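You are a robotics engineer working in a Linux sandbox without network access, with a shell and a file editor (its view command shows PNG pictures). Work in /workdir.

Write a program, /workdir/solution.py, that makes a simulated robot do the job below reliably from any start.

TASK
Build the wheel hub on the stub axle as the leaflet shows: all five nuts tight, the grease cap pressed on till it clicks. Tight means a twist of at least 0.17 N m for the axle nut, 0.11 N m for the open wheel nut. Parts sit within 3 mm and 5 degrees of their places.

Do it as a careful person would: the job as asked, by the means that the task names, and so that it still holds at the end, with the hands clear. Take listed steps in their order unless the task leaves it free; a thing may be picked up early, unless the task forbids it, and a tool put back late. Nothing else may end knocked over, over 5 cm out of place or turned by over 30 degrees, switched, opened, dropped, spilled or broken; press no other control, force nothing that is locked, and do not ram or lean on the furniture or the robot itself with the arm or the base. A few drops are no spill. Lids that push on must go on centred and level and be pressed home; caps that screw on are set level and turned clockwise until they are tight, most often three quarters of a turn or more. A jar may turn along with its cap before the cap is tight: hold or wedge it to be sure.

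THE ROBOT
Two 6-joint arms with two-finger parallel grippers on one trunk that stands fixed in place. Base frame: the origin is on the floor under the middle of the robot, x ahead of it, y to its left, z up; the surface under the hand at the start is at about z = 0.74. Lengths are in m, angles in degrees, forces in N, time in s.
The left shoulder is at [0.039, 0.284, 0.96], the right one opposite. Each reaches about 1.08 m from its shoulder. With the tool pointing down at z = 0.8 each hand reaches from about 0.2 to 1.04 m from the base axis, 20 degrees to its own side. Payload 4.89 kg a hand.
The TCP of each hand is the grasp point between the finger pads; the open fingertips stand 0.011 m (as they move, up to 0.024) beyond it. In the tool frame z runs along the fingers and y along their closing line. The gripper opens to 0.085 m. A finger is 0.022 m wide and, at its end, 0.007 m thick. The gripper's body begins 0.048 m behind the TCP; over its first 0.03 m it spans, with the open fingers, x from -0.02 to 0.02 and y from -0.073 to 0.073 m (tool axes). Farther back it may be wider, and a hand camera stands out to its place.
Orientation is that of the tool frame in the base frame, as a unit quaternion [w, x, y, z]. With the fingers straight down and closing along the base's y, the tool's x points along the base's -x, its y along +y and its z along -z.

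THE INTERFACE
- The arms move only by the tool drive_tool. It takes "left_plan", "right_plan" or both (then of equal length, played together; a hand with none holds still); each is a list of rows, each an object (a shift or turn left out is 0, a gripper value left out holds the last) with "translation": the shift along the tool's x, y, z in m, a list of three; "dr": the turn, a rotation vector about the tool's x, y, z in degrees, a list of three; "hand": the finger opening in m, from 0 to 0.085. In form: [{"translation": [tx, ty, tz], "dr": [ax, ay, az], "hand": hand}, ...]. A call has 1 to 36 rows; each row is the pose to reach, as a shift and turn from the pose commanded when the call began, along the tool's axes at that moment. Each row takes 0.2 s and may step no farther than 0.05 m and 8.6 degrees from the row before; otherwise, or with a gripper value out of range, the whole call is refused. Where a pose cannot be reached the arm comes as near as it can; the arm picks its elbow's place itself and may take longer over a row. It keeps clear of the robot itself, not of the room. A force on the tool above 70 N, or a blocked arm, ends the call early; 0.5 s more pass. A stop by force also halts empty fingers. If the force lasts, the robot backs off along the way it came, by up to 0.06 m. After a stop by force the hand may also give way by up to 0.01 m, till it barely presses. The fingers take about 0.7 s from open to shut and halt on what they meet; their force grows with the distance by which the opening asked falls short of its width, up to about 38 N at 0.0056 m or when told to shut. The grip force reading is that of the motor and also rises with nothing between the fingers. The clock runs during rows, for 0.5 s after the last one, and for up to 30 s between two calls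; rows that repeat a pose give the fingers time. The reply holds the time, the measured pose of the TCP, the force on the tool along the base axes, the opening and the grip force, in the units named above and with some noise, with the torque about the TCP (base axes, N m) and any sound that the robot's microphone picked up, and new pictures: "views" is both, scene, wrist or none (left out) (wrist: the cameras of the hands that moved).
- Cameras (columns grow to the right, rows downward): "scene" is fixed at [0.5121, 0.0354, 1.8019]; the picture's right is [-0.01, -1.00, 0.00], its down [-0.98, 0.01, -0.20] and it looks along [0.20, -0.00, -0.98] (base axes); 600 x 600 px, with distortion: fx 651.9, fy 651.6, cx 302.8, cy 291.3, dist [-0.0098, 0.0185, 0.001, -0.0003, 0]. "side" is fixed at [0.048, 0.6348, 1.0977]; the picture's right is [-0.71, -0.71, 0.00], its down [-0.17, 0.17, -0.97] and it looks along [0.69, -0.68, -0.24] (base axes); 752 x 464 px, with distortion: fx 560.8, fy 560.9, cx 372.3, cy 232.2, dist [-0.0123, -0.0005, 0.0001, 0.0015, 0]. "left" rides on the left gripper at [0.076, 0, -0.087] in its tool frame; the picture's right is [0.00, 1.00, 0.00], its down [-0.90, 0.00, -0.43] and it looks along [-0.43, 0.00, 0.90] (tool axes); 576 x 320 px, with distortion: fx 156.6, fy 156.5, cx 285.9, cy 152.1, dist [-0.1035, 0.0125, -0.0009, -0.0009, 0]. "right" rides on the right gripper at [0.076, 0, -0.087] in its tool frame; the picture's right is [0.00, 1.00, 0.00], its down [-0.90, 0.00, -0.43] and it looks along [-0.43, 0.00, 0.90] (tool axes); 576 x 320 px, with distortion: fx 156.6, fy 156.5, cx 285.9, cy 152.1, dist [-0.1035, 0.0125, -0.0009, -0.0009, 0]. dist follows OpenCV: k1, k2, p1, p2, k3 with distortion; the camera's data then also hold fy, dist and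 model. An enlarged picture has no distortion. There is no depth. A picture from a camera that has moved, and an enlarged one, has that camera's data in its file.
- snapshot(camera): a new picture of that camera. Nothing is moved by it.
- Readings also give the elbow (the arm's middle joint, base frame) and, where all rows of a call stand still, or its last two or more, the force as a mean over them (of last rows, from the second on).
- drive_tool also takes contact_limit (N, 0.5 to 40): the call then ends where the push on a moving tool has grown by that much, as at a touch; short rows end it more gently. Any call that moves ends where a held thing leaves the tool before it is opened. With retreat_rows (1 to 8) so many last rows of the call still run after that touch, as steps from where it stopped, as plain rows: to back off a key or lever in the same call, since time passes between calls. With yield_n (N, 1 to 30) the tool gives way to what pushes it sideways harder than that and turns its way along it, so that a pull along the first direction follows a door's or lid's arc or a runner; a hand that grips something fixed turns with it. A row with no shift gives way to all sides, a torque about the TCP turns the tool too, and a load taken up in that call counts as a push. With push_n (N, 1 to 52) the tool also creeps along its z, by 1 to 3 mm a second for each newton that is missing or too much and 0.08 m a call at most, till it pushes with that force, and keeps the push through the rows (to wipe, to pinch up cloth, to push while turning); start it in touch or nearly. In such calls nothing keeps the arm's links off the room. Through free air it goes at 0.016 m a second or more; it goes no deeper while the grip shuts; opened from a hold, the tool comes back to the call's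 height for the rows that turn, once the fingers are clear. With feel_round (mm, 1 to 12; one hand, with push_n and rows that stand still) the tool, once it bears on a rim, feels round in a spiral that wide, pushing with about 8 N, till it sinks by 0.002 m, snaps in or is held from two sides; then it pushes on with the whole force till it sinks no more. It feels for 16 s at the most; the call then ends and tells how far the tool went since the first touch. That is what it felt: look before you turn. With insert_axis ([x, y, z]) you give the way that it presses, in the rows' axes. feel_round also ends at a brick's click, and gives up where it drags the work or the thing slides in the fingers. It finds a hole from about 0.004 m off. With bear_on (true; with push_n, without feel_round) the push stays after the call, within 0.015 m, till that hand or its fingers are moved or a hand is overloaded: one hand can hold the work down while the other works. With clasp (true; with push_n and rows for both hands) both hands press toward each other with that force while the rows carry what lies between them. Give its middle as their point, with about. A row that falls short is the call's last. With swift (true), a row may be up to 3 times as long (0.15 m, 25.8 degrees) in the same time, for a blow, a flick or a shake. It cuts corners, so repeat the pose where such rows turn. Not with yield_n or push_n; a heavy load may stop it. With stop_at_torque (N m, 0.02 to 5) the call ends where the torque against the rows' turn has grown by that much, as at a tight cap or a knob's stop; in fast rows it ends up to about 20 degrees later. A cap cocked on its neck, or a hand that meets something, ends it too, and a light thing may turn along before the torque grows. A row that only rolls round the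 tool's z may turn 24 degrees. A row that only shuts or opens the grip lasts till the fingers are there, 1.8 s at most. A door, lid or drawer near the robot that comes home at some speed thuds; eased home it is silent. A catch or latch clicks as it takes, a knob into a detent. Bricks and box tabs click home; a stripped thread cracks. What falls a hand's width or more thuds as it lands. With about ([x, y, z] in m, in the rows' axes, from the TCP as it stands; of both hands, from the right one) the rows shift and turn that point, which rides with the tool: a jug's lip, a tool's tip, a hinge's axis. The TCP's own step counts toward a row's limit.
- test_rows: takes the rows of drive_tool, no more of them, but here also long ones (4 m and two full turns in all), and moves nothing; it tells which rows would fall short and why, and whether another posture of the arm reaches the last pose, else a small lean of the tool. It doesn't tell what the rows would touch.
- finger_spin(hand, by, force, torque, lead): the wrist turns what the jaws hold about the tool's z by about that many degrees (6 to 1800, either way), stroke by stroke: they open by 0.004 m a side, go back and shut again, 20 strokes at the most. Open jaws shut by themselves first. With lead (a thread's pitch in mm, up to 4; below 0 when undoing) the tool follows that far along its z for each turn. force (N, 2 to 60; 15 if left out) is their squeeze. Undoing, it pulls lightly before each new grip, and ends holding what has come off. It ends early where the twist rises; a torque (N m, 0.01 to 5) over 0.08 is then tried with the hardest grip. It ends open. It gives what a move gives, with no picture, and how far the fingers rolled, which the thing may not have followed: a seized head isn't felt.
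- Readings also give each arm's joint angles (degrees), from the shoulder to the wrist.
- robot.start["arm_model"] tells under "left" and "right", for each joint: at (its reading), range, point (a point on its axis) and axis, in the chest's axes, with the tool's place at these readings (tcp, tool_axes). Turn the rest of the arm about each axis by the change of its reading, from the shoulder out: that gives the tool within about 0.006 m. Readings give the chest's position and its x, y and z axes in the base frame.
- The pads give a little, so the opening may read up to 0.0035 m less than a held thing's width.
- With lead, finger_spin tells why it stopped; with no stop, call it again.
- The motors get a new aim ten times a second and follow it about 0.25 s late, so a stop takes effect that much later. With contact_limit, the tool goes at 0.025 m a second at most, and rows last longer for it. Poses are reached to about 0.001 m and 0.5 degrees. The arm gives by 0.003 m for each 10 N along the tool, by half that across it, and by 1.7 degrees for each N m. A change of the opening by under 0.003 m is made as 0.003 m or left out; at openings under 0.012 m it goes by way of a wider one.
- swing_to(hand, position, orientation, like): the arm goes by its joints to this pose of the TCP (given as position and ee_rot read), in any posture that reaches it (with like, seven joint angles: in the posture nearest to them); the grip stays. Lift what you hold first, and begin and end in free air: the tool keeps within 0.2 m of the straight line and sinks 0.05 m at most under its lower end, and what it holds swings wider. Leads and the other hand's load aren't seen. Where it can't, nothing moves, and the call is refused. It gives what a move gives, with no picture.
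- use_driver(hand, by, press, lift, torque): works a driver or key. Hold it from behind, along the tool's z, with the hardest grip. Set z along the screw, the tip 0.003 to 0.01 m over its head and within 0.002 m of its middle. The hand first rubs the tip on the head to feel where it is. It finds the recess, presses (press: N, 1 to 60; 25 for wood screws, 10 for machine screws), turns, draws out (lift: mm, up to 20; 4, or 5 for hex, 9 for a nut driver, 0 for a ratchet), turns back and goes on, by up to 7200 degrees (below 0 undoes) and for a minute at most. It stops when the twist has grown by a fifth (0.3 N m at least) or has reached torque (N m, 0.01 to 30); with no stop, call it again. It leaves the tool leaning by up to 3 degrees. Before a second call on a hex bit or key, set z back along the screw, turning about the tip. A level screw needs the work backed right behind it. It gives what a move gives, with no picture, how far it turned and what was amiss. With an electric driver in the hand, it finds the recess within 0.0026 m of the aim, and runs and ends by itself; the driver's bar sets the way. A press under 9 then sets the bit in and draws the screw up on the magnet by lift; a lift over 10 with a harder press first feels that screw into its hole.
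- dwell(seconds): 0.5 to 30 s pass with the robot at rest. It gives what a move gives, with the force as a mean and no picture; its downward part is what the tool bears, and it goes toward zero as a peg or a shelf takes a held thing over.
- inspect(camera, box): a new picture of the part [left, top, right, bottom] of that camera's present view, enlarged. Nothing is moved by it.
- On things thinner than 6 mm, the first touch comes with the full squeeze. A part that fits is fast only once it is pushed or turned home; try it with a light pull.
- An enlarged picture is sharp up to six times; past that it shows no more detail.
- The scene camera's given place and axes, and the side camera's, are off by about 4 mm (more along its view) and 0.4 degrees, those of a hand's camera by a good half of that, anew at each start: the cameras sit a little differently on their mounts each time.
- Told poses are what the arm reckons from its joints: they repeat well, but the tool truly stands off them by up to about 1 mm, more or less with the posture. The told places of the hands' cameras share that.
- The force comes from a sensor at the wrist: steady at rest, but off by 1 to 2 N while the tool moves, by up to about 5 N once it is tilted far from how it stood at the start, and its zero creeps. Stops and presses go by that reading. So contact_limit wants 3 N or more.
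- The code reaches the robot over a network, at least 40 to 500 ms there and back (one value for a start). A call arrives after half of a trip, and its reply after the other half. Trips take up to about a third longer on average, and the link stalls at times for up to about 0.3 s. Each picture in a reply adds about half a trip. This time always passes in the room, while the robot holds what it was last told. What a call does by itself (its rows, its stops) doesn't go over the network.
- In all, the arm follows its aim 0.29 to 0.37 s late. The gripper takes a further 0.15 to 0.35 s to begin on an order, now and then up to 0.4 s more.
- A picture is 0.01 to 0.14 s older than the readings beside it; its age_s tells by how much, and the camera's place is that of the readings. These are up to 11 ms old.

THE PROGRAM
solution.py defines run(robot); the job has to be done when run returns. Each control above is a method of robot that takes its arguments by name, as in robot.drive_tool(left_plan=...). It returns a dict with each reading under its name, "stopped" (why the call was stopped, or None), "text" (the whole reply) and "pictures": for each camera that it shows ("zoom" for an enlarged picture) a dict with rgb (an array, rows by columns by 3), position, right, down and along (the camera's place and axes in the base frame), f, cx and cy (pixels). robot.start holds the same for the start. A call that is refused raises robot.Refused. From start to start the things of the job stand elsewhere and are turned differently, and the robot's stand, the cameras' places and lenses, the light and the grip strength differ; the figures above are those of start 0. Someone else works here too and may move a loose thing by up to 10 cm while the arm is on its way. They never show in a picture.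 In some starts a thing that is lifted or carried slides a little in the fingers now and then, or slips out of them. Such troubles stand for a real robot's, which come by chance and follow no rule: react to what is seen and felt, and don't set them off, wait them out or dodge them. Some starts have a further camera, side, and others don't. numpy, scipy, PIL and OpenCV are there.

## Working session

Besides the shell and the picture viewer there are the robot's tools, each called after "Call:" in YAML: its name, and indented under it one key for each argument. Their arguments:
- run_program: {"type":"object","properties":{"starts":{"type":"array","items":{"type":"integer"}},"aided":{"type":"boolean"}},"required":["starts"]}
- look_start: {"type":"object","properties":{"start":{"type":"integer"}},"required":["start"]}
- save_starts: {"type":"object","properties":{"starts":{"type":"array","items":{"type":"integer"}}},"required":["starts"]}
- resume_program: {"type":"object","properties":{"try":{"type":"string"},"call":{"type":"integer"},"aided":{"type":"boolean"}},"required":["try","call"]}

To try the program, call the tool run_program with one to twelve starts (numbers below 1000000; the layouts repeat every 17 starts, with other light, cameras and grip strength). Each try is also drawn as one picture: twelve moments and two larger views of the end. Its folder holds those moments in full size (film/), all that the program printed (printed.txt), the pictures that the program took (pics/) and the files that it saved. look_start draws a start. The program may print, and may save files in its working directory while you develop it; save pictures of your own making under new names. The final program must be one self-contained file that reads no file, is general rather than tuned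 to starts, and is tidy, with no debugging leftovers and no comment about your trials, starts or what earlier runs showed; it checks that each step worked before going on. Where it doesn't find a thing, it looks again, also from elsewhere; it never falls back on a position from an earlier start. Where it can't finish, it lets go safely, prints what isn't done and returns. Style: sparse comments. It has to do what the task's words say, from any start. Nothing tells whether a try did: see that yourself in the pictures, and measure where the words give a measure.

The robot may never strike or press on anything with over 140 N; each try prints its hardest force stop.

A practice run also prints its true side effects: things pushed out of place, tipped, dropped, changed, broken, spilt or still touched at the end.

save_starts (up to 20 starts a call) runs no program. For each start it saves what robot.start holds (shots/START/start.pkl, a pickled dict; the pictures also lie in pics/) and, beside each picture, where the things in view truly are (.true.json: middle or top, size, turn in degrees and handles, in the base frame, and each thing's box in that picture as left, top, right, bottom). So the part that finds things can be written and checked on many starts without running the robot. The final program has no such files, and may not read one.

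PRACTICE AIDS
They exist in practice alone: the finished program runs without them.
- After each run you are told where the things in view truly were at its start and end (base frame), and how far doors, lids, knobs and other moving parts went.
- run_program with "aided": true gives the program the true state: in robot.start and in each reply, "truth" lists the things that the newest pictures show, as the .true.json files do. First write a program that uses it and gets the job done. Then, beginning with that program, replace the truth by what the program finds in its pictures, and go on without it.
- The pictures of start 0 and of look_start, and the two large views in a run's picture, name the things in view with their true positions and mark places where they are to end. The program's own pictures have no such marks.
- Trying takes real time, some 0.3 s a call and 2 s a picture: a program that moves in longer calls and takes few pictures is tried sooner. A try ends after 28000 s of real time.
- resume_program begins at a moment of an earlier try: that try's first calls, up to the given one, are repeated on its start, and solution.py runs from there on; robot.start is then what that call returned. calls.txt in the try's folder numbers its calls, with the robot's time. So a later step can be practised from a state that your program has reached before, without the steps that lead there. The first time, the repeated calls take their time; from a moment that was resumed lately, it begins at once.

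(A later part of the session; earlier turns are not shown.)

```bash
cd /workdir && ls && wc -l src/*.py && cat src/d_bench.py
```

```text
dev
pics
runs
shots
solution.py
src
src_old1
src_old10
src_old2
src_old3
src_old4
src_old5
src_old6
src_old7
src_old8
src_old9
start0
  305 src/a_shapes.py
  231 src/b_vision.py
  206 src/c_hand.py
  249 src/d_bench.py
   41 src/dbg.py
  285 src/e_job.py
  291 src/f_build.py
 1608 total


TABLE = 0.74
AREA = np.array([0.78, 0.05, TABLE]), (0.36, 0.52)
LEAFLET_AREA = np.array([1.1, 0.1, TABLE]), (0.25, 0.4)
PARTS = {BEARING: 2, SPACER: 1, HUB: 1, WASHER: 1, AXLE_NUT: 1, CAP: 1, WHEEL_NUT: 4, PEG: 1}
SURE, DOUBTFUL = 0.72, 0.45
FLANGE_TOP, PEG_SHOULDER = 22.3 * MM, 17 * MM
ASIDE = 0.122


def studs_of(hub):
    return [Body(STUD, hub.world(about_z(a) @ [0.07, 0, FLANGE_TOP]), hub.R @ about_z(a)) for a in range(0, 360, 90)]


def clearance(points, bodies, enough=0.02, radius=0.0):
    """How far balls round the points are from the bodies; room to the less surely placed leaflet counts half."""
    least = enough
    for body in bodies:
        reach = body.shape.radius + body.shape.height / 2 + radius + 2 * enough
        near = np.linalg.norm(points - body.middle, axis=1) < reach
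        if near.any():
            least = min(least, (body.distance(points[near]).min() - radius) / (2 if body.shape is LEAFLET else 1))
    return least


def square_yaws(part):
    """The tool's yaws at which the pads lie flat on a part."""
    if part.tilt < 8:
        return part.yaw + np.arange(30, 390, 60) if part.shape.sides else np.arange(0, 360, 10)
    return bearing_of(part.axis) + np.arange(0, 360, 10 if part.tilt > 150 else 90 if part.lies else 180)


def grips(part, turns, most_skew, offsets=(0,)):
    """Poses in which to take a part, grouped by the tilt that it will still have when it is set down."""
    shape, upright, groups = part.shape, part.tilt < 8, {}
    for skew in np.radians(np.arange(-most_skew, most_skew + 1, 9)):
        height = shape.grip_height if skew == 0 or shape is HUB else -0.005 if shape is WASHER else 0.003
        if part.lies:
            height = max(0.003, shape.radius - 0.016)
        elif not upright:
            height = part.middle[2] - part.lowest - shape.height / 2 + min(height, 0.003)
        pad = np.r_[part.middle[:2], part.lowest + height + 0.01 * np.cos(skew) + 0.0112 * abs(np.sin(skew))]
        for yaw in turns:
            R = attitude(yaw) @ turned((0, skew, 0))
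            pose = Body(Gripper(part.span(R[:, 1]) + PLAY + (0 if upright else 0.002)),
                        pad - R[:, 2] * (fingertip(part.narrowest) - 0.01), R)
            load = part.squared(R[:, 1]).relative_to(pose)
            tilt = load.carried_by(Body(None, np.zeros(3), righting(load))).tilt
            along = np.cross(R[:, 1], UP)
            groups.setdefault(10 * round(tilt / 10), []).extend(pose.shifted(along * s) for s in offsets)
    return sorted(groups.items())


class Bench:
    """What is known to stand on the table."""

    def __init__(self):
        self.level = TABLE
        self.axle = self.leaflet = self.extent = None
        self.loose, self.fitted, self.phantoms, self.blocked = [], [], [], []

    @property
    def hub(self):
        return next((b for b in self.fitted if b.shape is HUB), None)

    @property
    def fixtures(self):
        plate = self.axle and Body(PLATE, self.axle.p, self.axle.R)
        return [b for b in (self.axle, plate, self.leaflet) if b] + self.fitted

    def around(self, part=None):
        return [b for b in self.fixtures + self.loose if b is not part]

    def left_over(self, shape):
        return PARTS[shape] - sum(b.shape is shape for b in self.fitted)

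    def turn_hub(self, number, p):
        """Follows the hub, with its nuts, to where that stud is now."""
        turn = about_z(bearing_of(p - self.hub.p) - 90 * number - self.hub.yaw)
        for body in self.fitted:
            if body.shape in (HUB, WHEEL_NUT):
                body.p, body.R = self.axle.p + turn @ (body.p - self.axle.p), turn @ body.R

    def follow_hub(self, views):
        """Measures the fitted hub's turn in the picture that shows most of it; tells whether it could."""
        hub = self.hub
        view = max(views, key=lambda v: v.shows(hub.world(HUB.edges[:, :3])).sum())
        seen = view.refine(hub, 0.003, 90, [b for b in self.fitted if b.shape in (CAP, WHEEL_NUT)])
        log('hub', hub, '->', seen); view.draw([seen], f'{count()}_turn')  #D
        if seen.match > 0.6:
            self.turn_hub(0, hub.p + seen.R[:, 0])
        return seen.match > 0.6

    def ground(self, points):
        """The points, dropped on the table, the axle's plate, the peg's foot or the fitted hub's flange."""
        z = np.full(len(points), self.level)
        for body in self.around():
            if body.shape in (PLATE, PEG):
                _, half, _, top = body.shape.tubes[0, :4]
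                z[np.abs(body.local(points)[:, :2]).max(1) < half] = self.level + top
        if self.hub:
            z[(gap(points, self.hub.p) < HUB.radius) & (points[:, 2] > self.hub.p[2])] = self.hub.p[2] + FLANGE_TOP
        return np.c_[points[:, :2], z]

    def scan(self, view, poses, places, step, count):
        """Fits to the likeliest few of the poses, tried at all the places."""
        if not len(places):
            return []
        middle = view.at_height(np.array(view.rgb.shape[1::-1]) / 2, self.level)
        peaks = view.search([b.shifted(middle) for b in poses], places - middle, step, count=count)
        others = [b for b in self.fixtures if b.shape is not poses[0].shape]
        return [view.refine(b, 1.2 * step, 90 if b.shape is HUB else 12, others, 0.004)
                for b in peaks if b.match > 0.15]

    def find_large(self, view, shape, span, area=AREA):
        step = 0.004 if shape.radius < 0.1 else 0.008
        places = lattice(step, *area[1]) + area[0]
        found = self.scan(view, yaws(Body(shape, np.zeros(3)), span, np.degrees(step / shape.radius)),
                          places[view.shows(places, -150)], step, 4)
        best = max(found, key=lambda b: b.match, default=None)
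        log('large', best, [round(b.match, 2) for b in found])  #D
        return best if best and best.match > 0.65 else None

    def spot(self, view, poses, earlier=None):
        """What a picture shows of the given poses of small things; where it has changed, a fainter likeness will do."""
        step = 0.002
        places = lattice(step, *AREA[1]) + AREA[0]
        places = self.ground(np.vstack([places, places[gap(places, self.axle.p) < HUB.radius] + 0.1 * UP]))
        places = places[view.shows(places, 10)]
        if len(places):
            places = places[view.busy(places, 0.015, earlier) | view.busy(places, 0.033, earlier)]
        places = places[view.unhidden(places + 0.005 * UP, filter(None, (self.leaflet, self.hub)))]
        for body in self.loose:
            if self.trust(body) > SURE and body.shape is not PEG:
                places = places[gap(places, body.middle) > body.shape.radius + 0.005]
        found = []
        for group in filter(None, poses):
            room = min(group[0].shape.radius, 0.02 if group[0].tilt < 45 else 0.007) + 0.024
            found += self.scan(view, group, places[gap(places, self.axle.p) > room], step, 6)
        for body in found:
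            body.match *= min(1, 1.5 * view.unhidden(body.world(body.shape.edges[:, :3]), self.fixtures).mean())
            if earlier:
                body.match = max(body.match, 0.3 + body.match / 2)
        return [b for b in found if b.match > DOUBTFUL and view.shows(b.world(b.shape.edges[:, :3])).mean() > 0.9]

    def trust(self, body):
        """A candidate's match, less for each time that a close look found nothing there."""
        misses = sum(b.shape is body.shape and gap(b.middle, body.middle) < 0.012 for b in self.phantoms)
        return body.match - 0.25 * misses

    def take_stock(self, candidates):
        """Keeps the best candidates, as many of each kind as there are, and none that overlap."""
        self.loose = []
        for body in sorted(candidates, key=lambda b: -self.trust(b) - 4 * b.shape.radius):
            rivals = [b for b in self.loose + self.fitted if {b.shape, body.shape} != {PEG, WASHER}]
            rivals += [stud for b in rivals if b.shape is HUB for stud in studs_of(b)]
            sizes = [0 if b.shape is STUD else min(b.shape.radius, 0.035) for b in rivals]
            apart = all(gap(b.middle, body.middle) > 0.7 * max(size, body.shape.radius) + 0.006
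                        for b, size in zip(rivals, sizes))
            if apart and sum(b.shape is body.shape for b in self.loose) < self.left_over(body.shape):
                self.loose.append(body.resting_on(self.ground(body.middle[None])[0]))
        log('stock', *[f'{b.shape.name}({b.middle[0]*1000:.0f},{b.middle[1]*1000:.0f},{b.lowest*1000:.0f}{" T" if b.tilt > 20 else ""} {b.match:.2f})' for b in self.loose])  #D
        for peg in [b for b in self.loose if b.shape is PEG]:
            self.loose = [Body(WASHER, peg.p + UP * PEG_SHOULDER, match=b.match)
                          if b.shape is WASHER and gap(b.p, peg.p) < 0.012 else b for b in self.loose]

    def unfound(self):
        return [shape for shape in PARTS if shape is not PEG
                and sum(b.shape is shape and self.trust(b) > SURE for b in self.loose) < self.left_over(shape)]

    def way_out(self, pose, part):
        """The shortest level move, along the fingers' faces, that takes them and a part from under the flange."""
        if not (part and self.hub and part.lowest < self.hub.p[2] and gap(part.middle, self.axle.p) < 0.15):
            return np.zeros(3)
        points = np.vstack([pose.world(pose.shape.surface()), part.world(part.shape.edges[:, :3])])
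        points = points[points[:, 2] < self.hub.p[2] + FLANGE_TOP]
        along = unit(np.cross(pose.R[:, 1], UP))
        moves = np.outer(np.arange(0, 0.07, 0.012), along * np.sign(along @ (part.middle - self.axle.p)))
        return next((out for out in moves if gap(points + out, self.axle.p).min() > HUB.radius + 0.006), moves[-1])

    def room(self, hand, pose, part=None):
        """How well the hand clears everything but the part on its way to a pose; below 0 if it can't go."""
        joints = hand.wrist(pose.p, pose.R)
        if joints is None:
            return -1.0
        out, surface = self.way_out(pose, part), pose.shape.surface()
        if hand.wrist(np.r_[(pose.p + out)[:2], self.level + 0.17], pose.R) is None:
            return -1.0
        points, others = pose.world(surface), self.around(part)
        if part:
            points[:, 2] = np.maximum(points[:, 2], part.lowest + 0.005)
            sight = np.linspace(part.middle, pose.world(CAMERA_AT) + out + 0.045 * UP, 40)
            if self.hub and clearance(sight, [self.hub]) < 0:
                return -1.0
        way = [out * s for s in (0, 1 / 3, 2 / 3) if out.any()] + [out + UP * h for h in (0, 0.02, 0.04, 0.06)]
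        return min(clearance(np.vstack([points + shift for shift in way]), others),
                   clearance(points, [part] if part else []) + 0.01,
                   clearance(joints, others, radius=0.06), joints[:, 2].min() - self.level - 0.06,
                   points[surface[:, 2] < -0.02, 2].min() - self.level)

    def roomiest(self, hand, poses, part=None):
        """The pose that best combines ease and room, with its cost; None if there is no room at all."""
        best, least = None, np.inf
        for effort, pose in sorted(((hand.effort(pose), pose) for pose in poses), key=lambda pair: pair[0]):
            if effort > least:
                break
            room = self.room(hand, pose, part)
            cost = effort + 2.5 * max(0, 12 - room / MM)
            if room > 2 * MM and cost < least:
                best, least = pose, cost
                best.room = room  #D
        return best, least

    def grip(self, hand, part, to_mount):
        """The best pose in which to take a part, and its cost; only to shift it, the fingers may be well askew."""
        square = square_yaws(part)
        if to_mount:
            kinds = [(square, 18 if part.shape is WASHER else 0)] if part.tilt < 8 else []
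        else:
            askew = (0, 15, 30, 45) if len(square) < 10 else (0,)
            kinds = [(square, 63)] + [(np.union1d(square - a, square + a), 63, (-0.005, 0, 0.005)) for a in askew]
        for rank, kind in enumerate(kinds):
            for tilt, poses in grips(part, *kind):
                pose, cost = self.roomiest(hand, poses, part)
                if pose:
                    return pose, cost + tilt + 200 * rank
        return None, np.inf

    def hindrances(self, hands, part):
        """The loose parts, nearest first, without which one of the hands would get at a part."""
        loose = self.loose
        near = [b for b in loose if b is not part and b.shape not in (PEG, WASHER)
                and gap(b.middle, part.middle) < 0.1 + b.shape.radius]
        self.loose = [b for b in loose if b not in near]
        freed = near and any(self.grip(hand, part, False)[0] for hand in hands)
        self.loose = loose
        return sorted(near, key=lambda b: gap(b.middle, part.middle) - b.shape.radius) if freed else []

    def free_places(self, shape, near, hand):
        """Places for a part that the given hand reaches squarely, the roomy and near ones first."""
        low, high = self.extent
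        places = lattice(0.015, *(high - low) / 2) + np.r_[(low + high) / 2, self.level]
        places = places[(gap(places, hand.base) < 0.87) & (gap(places, self.axle.p) > ASIDE + shape.radius + 0.003)]
        rooms = [b.distance(places) - 0.03 if b.shape is LEAFLET else gap(places, b.middle) - b.shape.radius
                 for b in self.around()] + [gap(places, p) - 0.05 for p in self.blocked]
        room = np.min(rooms + [gap(places, self.axle.p) - 0.11], 0) - shape.radius
        cost = gap(places, near) + 10 * np.maximum(0, 0.04 - room)
        return [places[k] for k in np.argsort(cost) if room[k] > 0.012]
```

```bash
cd /workdir && cat src/e_job.py
```

```text
TRAVEL_HEIGHT = 0.125
WORKPLACE = np.array([(-0.15, -0.3), (0, 0.3)])
ATTEMPTS = 10


class Handler:
    """Finds the parts and brings them to the fitter, the hand that puts them on."""

    def __init__(self, robot):
        readings = dict(robot.start)
        self.hands = [Hand(robot, readings, side) for side in ('left', 'right')]
        self.fitter = self.hands[0]
        self.scene = robot.start['pictures'].get('scene') or robot.snapshot(camera='scene')['pictures']['scene']
        self.scene_error = np.zeros(3)
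        self.bench, self.candidates, self.first_tiles = Bench(), [], []

    def nearer_to(self, p):
        return min(self.hands, key=lambda hand: gap(p, hand.base))

    def travel(self, hand, p, R, opening=None):
        """Up, across over everything on the table, and gently down."""
        if p is not hand.rest:
            self.park(*(other for other in self.hands if other is not hand))
        start, end = self.crossing(hand, p, R)
        if gap(start, end) < 0.003 and np.linalg.norm(rotvec_of(R.T @ hand.aim.R)) < 0.05:
            start = end = p + UP * max(0, hand.aim.p[2] - p[2])
        if start[2] > hand.aim.p[2] + MM and not hand.move(start, step=0.015):
            raise Setback('the hand was stopped on its way up')
        for q, T in self.route(hand, end, R):
            if not hand.move(q, T, opening=opening):
                raise Setback('the hand was stopped on its way across')
        if end[2] > p[2] + MM and not hand.move(p, R, 0.005, contact_limit=8):
            raise Setback('the hand met something on its way down')

    def crossing(self, hand, p, R):
        """The ends of the way across; a load bound for the table is kept low if nothing tall is between."""
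        hull, bench = hand.hull, self.bench
        for height in (0.07 if bench.left_over(HUB) else 0.05, TRAVEL_HEIGHT):
            start, end = (q + UP * max(0, bench.level + height - q[2] - (hull @ T[2]).min())
                          for q, T in ((hand.aim.p, hand.aim.R), (p, R)))
            lift = start - hand.aim.p
            if hand.load and end[2] > p[2] + MM and clearance(np.vstack(
                    [q + lift + hull @ T.T for q, T in hand.rows(end - lift, R, 0.015)]), bench.around()) > 0.015:
                break
        return start, end

    def route(self, hand, p, R):
        """The straight way, or one that bends toward the robot to pass the leaflet."""
        rows, hull = hand.rows(p, R, 0.03), hand.hull[::5]
        tent = 1 - np.abs(np.linspace(-1, 1, len(rows) + 1)[1:])
        for bend in (0, 0.04, 0.08, 0.12, 0.16):
            swept = np.vstack([q - (bend * s, 0, 0) + hull @ T.T for s, (q, T) in zip(tent, rows)])
            if not self.bench.leaflet or clearance(swept, [self.bench.leaflet]) > 0.005:
                q, T = rows[(len(rows) - 1) // 2]
                return [(q - (bend, 0, 0), T), (p, R)] if bend else [(p, R)]
        return [(p, R)]

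    def park(self, *hands):
        for hand in hands:
            if gap(hand.aim.p, hand.rest) > 0.02:
                self.travel(hand, hand.rest, attitude(0), OPEN)

    def scene_pictures(self):
        """The whole bench from the scene camera, then its enlarged parts."""
        self.park(*self.hands)
        eye, axes = np.array(self.scene['position']), camera_axes(self.scene)
        pixels = raw_pixels(self.scene, eye, axes, lattice(0.025, *AREA[1]) + AREA[0])
        boxes = [[0, 0, *self.scene['rgb'].shape[1::-1]]] + tile_boxes(self.scene, pixels)
        return [self.fitter.call('inspect', camera='scene', box=box)['pictures']['zoom'] for box in boxes]

    def scene_view(self, picture):
        return View(picture, np.array(picture['position']) - self.scene_error, camera_axes(picture))

    def hand_views(self, middle):
        """The bench from the hands' cameras, one viewpoint after another."""
        for turn, (x, y) in product((0, 150), ((-0.05, -0.12), (-0.05, 0.16), (-0.1, -0.35), (0.1, 0))):
            p = middle + (x, y * self.fitter.sign, 0.2)
            hand = self.fitter if self.fitter.reaches(p) else self.nearer_to(p)
            while not hand.reaches(p):
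                p -= 0.02 * unit(p - hand.base)
            self.travel(hand, p, attitude(hand.heading(p) + turn), OPEN)
            region = lattice(0.02, 0.16, 0.16) + np.r_[p[:2], self.bench.level]
            yield from (hand.view(box=box) for box in tile_boxes(hand.lens, hand.pixels(region)))

    def find_axle(self, whole):
        """Finds the stub axle, and has the hand best placed for it and the hub measure it from close by."""
        views = chain([whole], self.hand_views(AREA[0]))
        axle = next(filter(None, (self.bench.find_large(view, AXLE, 90) for view in views)), None)
        if not axle:
            raise Setback('the stub axle is not to be seen')
        hub = self.bench.find_large(whole, HUB, 90) or axle
        able = [hand for hand in self.hands if hand.reaches(axle.p + UP * 0.19)] or [self.nearer_to(axle.p)]
        hand = self.fitter = min(able, key=lambda hand: gap(hub.p, hand.base))
        hand = self.fitter = other_fitter(self)  #D
        for height, margin in ((0.19, 0.03), (0.17, 0.004)):
            self.travel(hand, axle.p + UP * height, attitude(hand.heading(axle.p)), OPEN)
            view = hand.view_of(axle, margin)
            axle = view.refine(axle, margin, 10, height_spread=0.004, lean_spread=0.1)
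            log('axle', axle); view.draw([axle], f'{count()}_axle')  #D
            if axle.match < 0.6:
                raise Setback('the stub axle is not where it was seen')
        return Body(AXLE, axle.p, about_z(axle.yaw))

    def calibrate(self, hand):
        """Tries one background after another until the hand's camera shows the fingers well."""
        for x, y in ((0.62, 0.2), (0.66, 0.05), (0.56, 0.1)):
            if hand.calibrate() > 0.93:
                return
            self.travel(hand, np.array([x, y * hand.sign, TABLE + 0.2]), attitude(0), OPEN)
        if not hand.calibrate():
            raise Setback(f'the {hand.side} camera does not show the fingers well')

    def prepare(self):
        """Calibrates the hands' cameras on the fingers and the scene camera on the axle, and takes stock."""
        bench = self.bench
        for hand in self.hands:
            self.calibrate(hand)
        pictures = self.scene_pictures()
        whole = self.scene_view(pictures[0])
        keep(whole)  #D
        bench.leaflet = bench.find_large(whole, LEAFLET, 70, LEAFLET_AREA)
        bench.axle = self.find_axle(whole)
        bench.level = bench.axle.p[2]
        shown = whole.fit(whole.refine(bench.axle, 0.03, 0), 0.015, (0.1, 0.1, 5))
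        if shown.match > 0.6:
            self.scene_error += shown.p - bench.axle.p
        if bench.leaflet:
            bench.leaflet = self.scene_view(pictures[0]).refine(bench.leaflet, 0.02, 0, height_spread=0.004)
        log('scene error', self.scene_error * 1000, shown, bench.leaflet)  #D
        self.survey(pictures)
        places = np.array([b.p[:2] for b in bench.loose if b.match > SURE] + list(bench.axle.p[:2] + WORKPLACE))
        bench.extent = places.min(0), places.max(0)

    def survey(self, pictures=None):
        """Takes stock with the scene camera; what stands nowhere is sought on its side where something is new."""
        bench = self.bench
        whole, *tiles = pictures or self.scene_pictures()
        for k, p in enumerate([whole] + tiles): keep(self.scene_view(p), f's{k}')  #D
        bench.loose, bench.blocked = [], []
        if bench.hub:
            bench.follow_hub(self.scene_view(tile) for tile in tiles)
        hub = bench.find_large(self.scene_view(whole), HUB, 90) if bench.left_over(HUB) else None
        poses = [standing(shape) for shape in PARTS if shape is not HUB and bench.left_over(shape)]
        found = [b for tile in tiles for b in bench.spot(self.scene_view(tile), poses)] + ([hub] if hub else [])
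        bench.take_stock(found)
        poses = [fallen(shape) for shape in bench.unfound() for fallen in (lying, upside_down)]
        if any(poses):
            for tile, earlier in zip(tiles, self.first_tiles):
                found += bench.spot(self.scene_view(tile), poses, self.scene_view(earlier))
            bench.take_stock(found)
        self.candidates, self.first_tiles = found, self.first_tiles or tiles

    def search_for(self, shape):
        """Looks from the hands for a part that the scene camera misses."""
        bench = self.bench
        for view in self.hand_views(bench.axle.p):
            self.candidates += (list(filter(None, [bench.find_large(view, HUB, 90)])) if shape is HUB
                                else bench.spot(view, [standing(shape), lying(shape), upside_down(shape)]))
            bench.take_stock(self.candidates)
            if any(b.shape is shape and bench.trust(b) > SURE for b in bench.loose):
                break

    def look_at(self, hand, part):
        """Measures a loose part with the hand's camera, however it stands or lies."""
        bench, shape, margin = self.bench, part.shape, 0.014
        bench.loose.remove(part)
        view, others = hand.view_of(part, margin), bench.fixtures + [b for b in bench.loose if b.shape is HUB]
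        place = bench.ground(part.middle[None])[0]
        places = [place, np.r_[place[:2], bench.level + PEG_SHOULDER]] if shape is WASHER else [place]
        fits = [view.refine(Body(shape, p), margin, 90, others) for p in places]
        fits += [view.refine(b.shifted(place), margin, 0, others) for b in upside_down(shape)]
        if part.lies:
            fits.append(view.refine(part, margin, 0, others, lean_spread=1))
        for poses, spread in ((lying(shape), 1), (leaning(shape), 10)):
            if poses and max(b.match for b in fits) < 0.88:
                step = 1.5 * MM
                start = view.search([b.shifted(place) for b in poses], lattice(step, margin, margin), step, others)[0]
                rough = view.fit(start, 0.006, (spread, spread, 10), others, (12, 8, 5, 3, 2, 2))
                rested = rough.resting_on(np.r_[rough.middle[:2], place[2]])
                fits += [rough, view.refine(rested, 0.006, 0, others, lean_spread=spread)]
        seen = max(fits, key=lambda b: b.match - 0.1 * (1 < b.tilt < 8))
        log('look', part, '->', seen, [round(b.match, 2) for b in fits]); view.draw([seen], f'{count()}_{shape.name}', others)  #D
        if seen.match < 0.62:
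            bench.phantoms.append(part)
            raise Setback(f'the {shape.name} is not where it was seen')
        bench.loose.append(seen)
        return seen

    def pick(self, hand, part, to_mount):
        """Takes a loose part after a close look; tells whether there was room to."""
        bench, shape = self.bench, part.shape
        grip = bench.grip(hand, part, to_mount)[0]
        for _ in range(3):
            if grip is None:
                return False
            log('grip', grip, f'room {grip.room*1000:.1f}')  #D
            rise = UP * (part.highest + 0.035 + fingertip(shape.width) - grip.p[2])
            self.travel(hand, grip.p + bench.way_out(grip, part) + rise, grip.R, grip.shape.opening)
            part = self.look_at(hand, part)
            grip = bench.grip(hand, part, to_mount)[0]
            if grip and (np.linalg.norm(rotvec_of(grip.R.T @ hand.aim.R)) < np.radians(25)
                         and gap(grip.p + bench.way_out(grip, part), hand.aim.p) < 0.03):
                break
        else:
            return False
        out = bench.way_out(grip, part)
        hand.move(grip.p + out + rise, grip.R, 0.01, grip.shape.opening, contact_limit=8)
        if hand.move(grip.p + out, grip.R, 0.005, contact_limit=8) and out.any():
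            hand.move(grip.p, grip.R, 0.005, contact_limit=8)
        if np.linalg.norm(hand.tool.p - grip.p) > (0.007 if shape is WASHER else 0.004):
            raise Setback(f'something is in the way at the {shape.name}')
        hand.shut()
        if not part.narrowest - 0.0035 < hand.width < grip.shape.opening - PLAY + 0.002:
            raise Setback(f'the fingers did not close squarely on the {shape.name}')
        bench.loose.remove(part)
        tool, across = hand.tool, hand.tool.R[:, 1]
        hand.load = part.squared(across).shifted(-across * tool.local(part.middle)[1]).relative_to(tool)
        if out.any() and not hand.move(grip.p + out + UP * 0.006, step=0.005, contact_limit=10):
            raise Setback(f'the {shape.name} catches under the flange')
        return True

    def set_down(self, hand):
        """Stands the load on a free place where the fitter can take it squarely."""
        bench, shape = self.bench, hand.load.shape
        for place in bench.free_places(shape, hand.tool.p, self.fitter)[:150]:
            poses = [hand.holding(place, yaw) for yaw in range(0, 360, 20)]
            sunk = max(0, bench.level - poses[0].world(poses[0].shape.surface())[:, 2].min())
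            pose = bench.roomiest(hand, [pose.shifted(UP * sunk) for pose in poses])[0]
            if pose:
                bench.blocked.append(place)
                self.travel(hand, pose.p + UP * 0.035, pose.R)
                if hand.move(pose.p - UP * 0.012, pose.R, 0.004, contact_limit=5) or hand.tool.p[2] > pose.p[2] + 0.012:
                    raise Setback(f'the {shape.name} does not come to rest on the table')
                bench.blocked.pop()
                break
        else:
            hand.move(hand.aim.p + UP * (bench.level - hand.held.lowest - 0.006), step=0.004, contact_limit=5)
        held = hand.held
        hand.release()
        settled = held.turned(turned(swing(held.axis, UP))) if held.tilt < 30 else held
        bench.loose.append(settled.resting_on(np.r_[held.middle[:2], bench.level]))

    def shift(self, part):
        """Moves a part, or else what is in its way, to where the fitter can take it squarely."""
        bench, hands = self.bench, self.hands
        for thing in [part] + bench.hindrances(hands, part):
            costs = [bench.grip(hand, thing, False)[1] for hand in hands]
            if min(costs) < np.inf:
                hand = hands[np.argmin(costs)]
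                if thing is not part:
                    bench.blocked += [part.middle, thing.middle]
                if self.pick(hand, thing, False):
                    self.set_down(hand)
                return
        bench.phantoms.append(part)
        raise Setback(f'neither hand gets at the {part.shape.name}')

    def fetch(self, shape):
        """Ends with a part of that shape in the fitter's fingers."""
        bench = self.bench
        needed = SURE if sum(b.shape is shape for b in bench.phantoms) % 3 == 2 else DOUBTFUL
        if not any(b.shape is shape and bench.trust(b) > needed for b in bench.loose):
            self.search_for(shape)
        for _ in range(6):
            parts = [b for b in bench.loose if b.shape is shape]
            if not parts:
                break
            costs = [bench.grip(self.fitter, b, True)[1] for b in parts]
            cost, part = min(zip(costs, parts),
                             key=lambda pair: (bench.trust(pair[1]) < SURE, pair[0], gap(pair[1].p, self.fitter.base)))
            if cost == np.inf:
                self.shift(part)
            elif self.pick(self.fitter, part, True):
                return
        raise Setback(f'no {shape.name} is at hand')

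    def let_go(self):
        """Empties the hands, setting down what they carry."""
        for hand in self.hands:
            if hand.load:
                self.set_down(hand)
            elif hand.width < OPEN - 0.003:
                hand.release()
```

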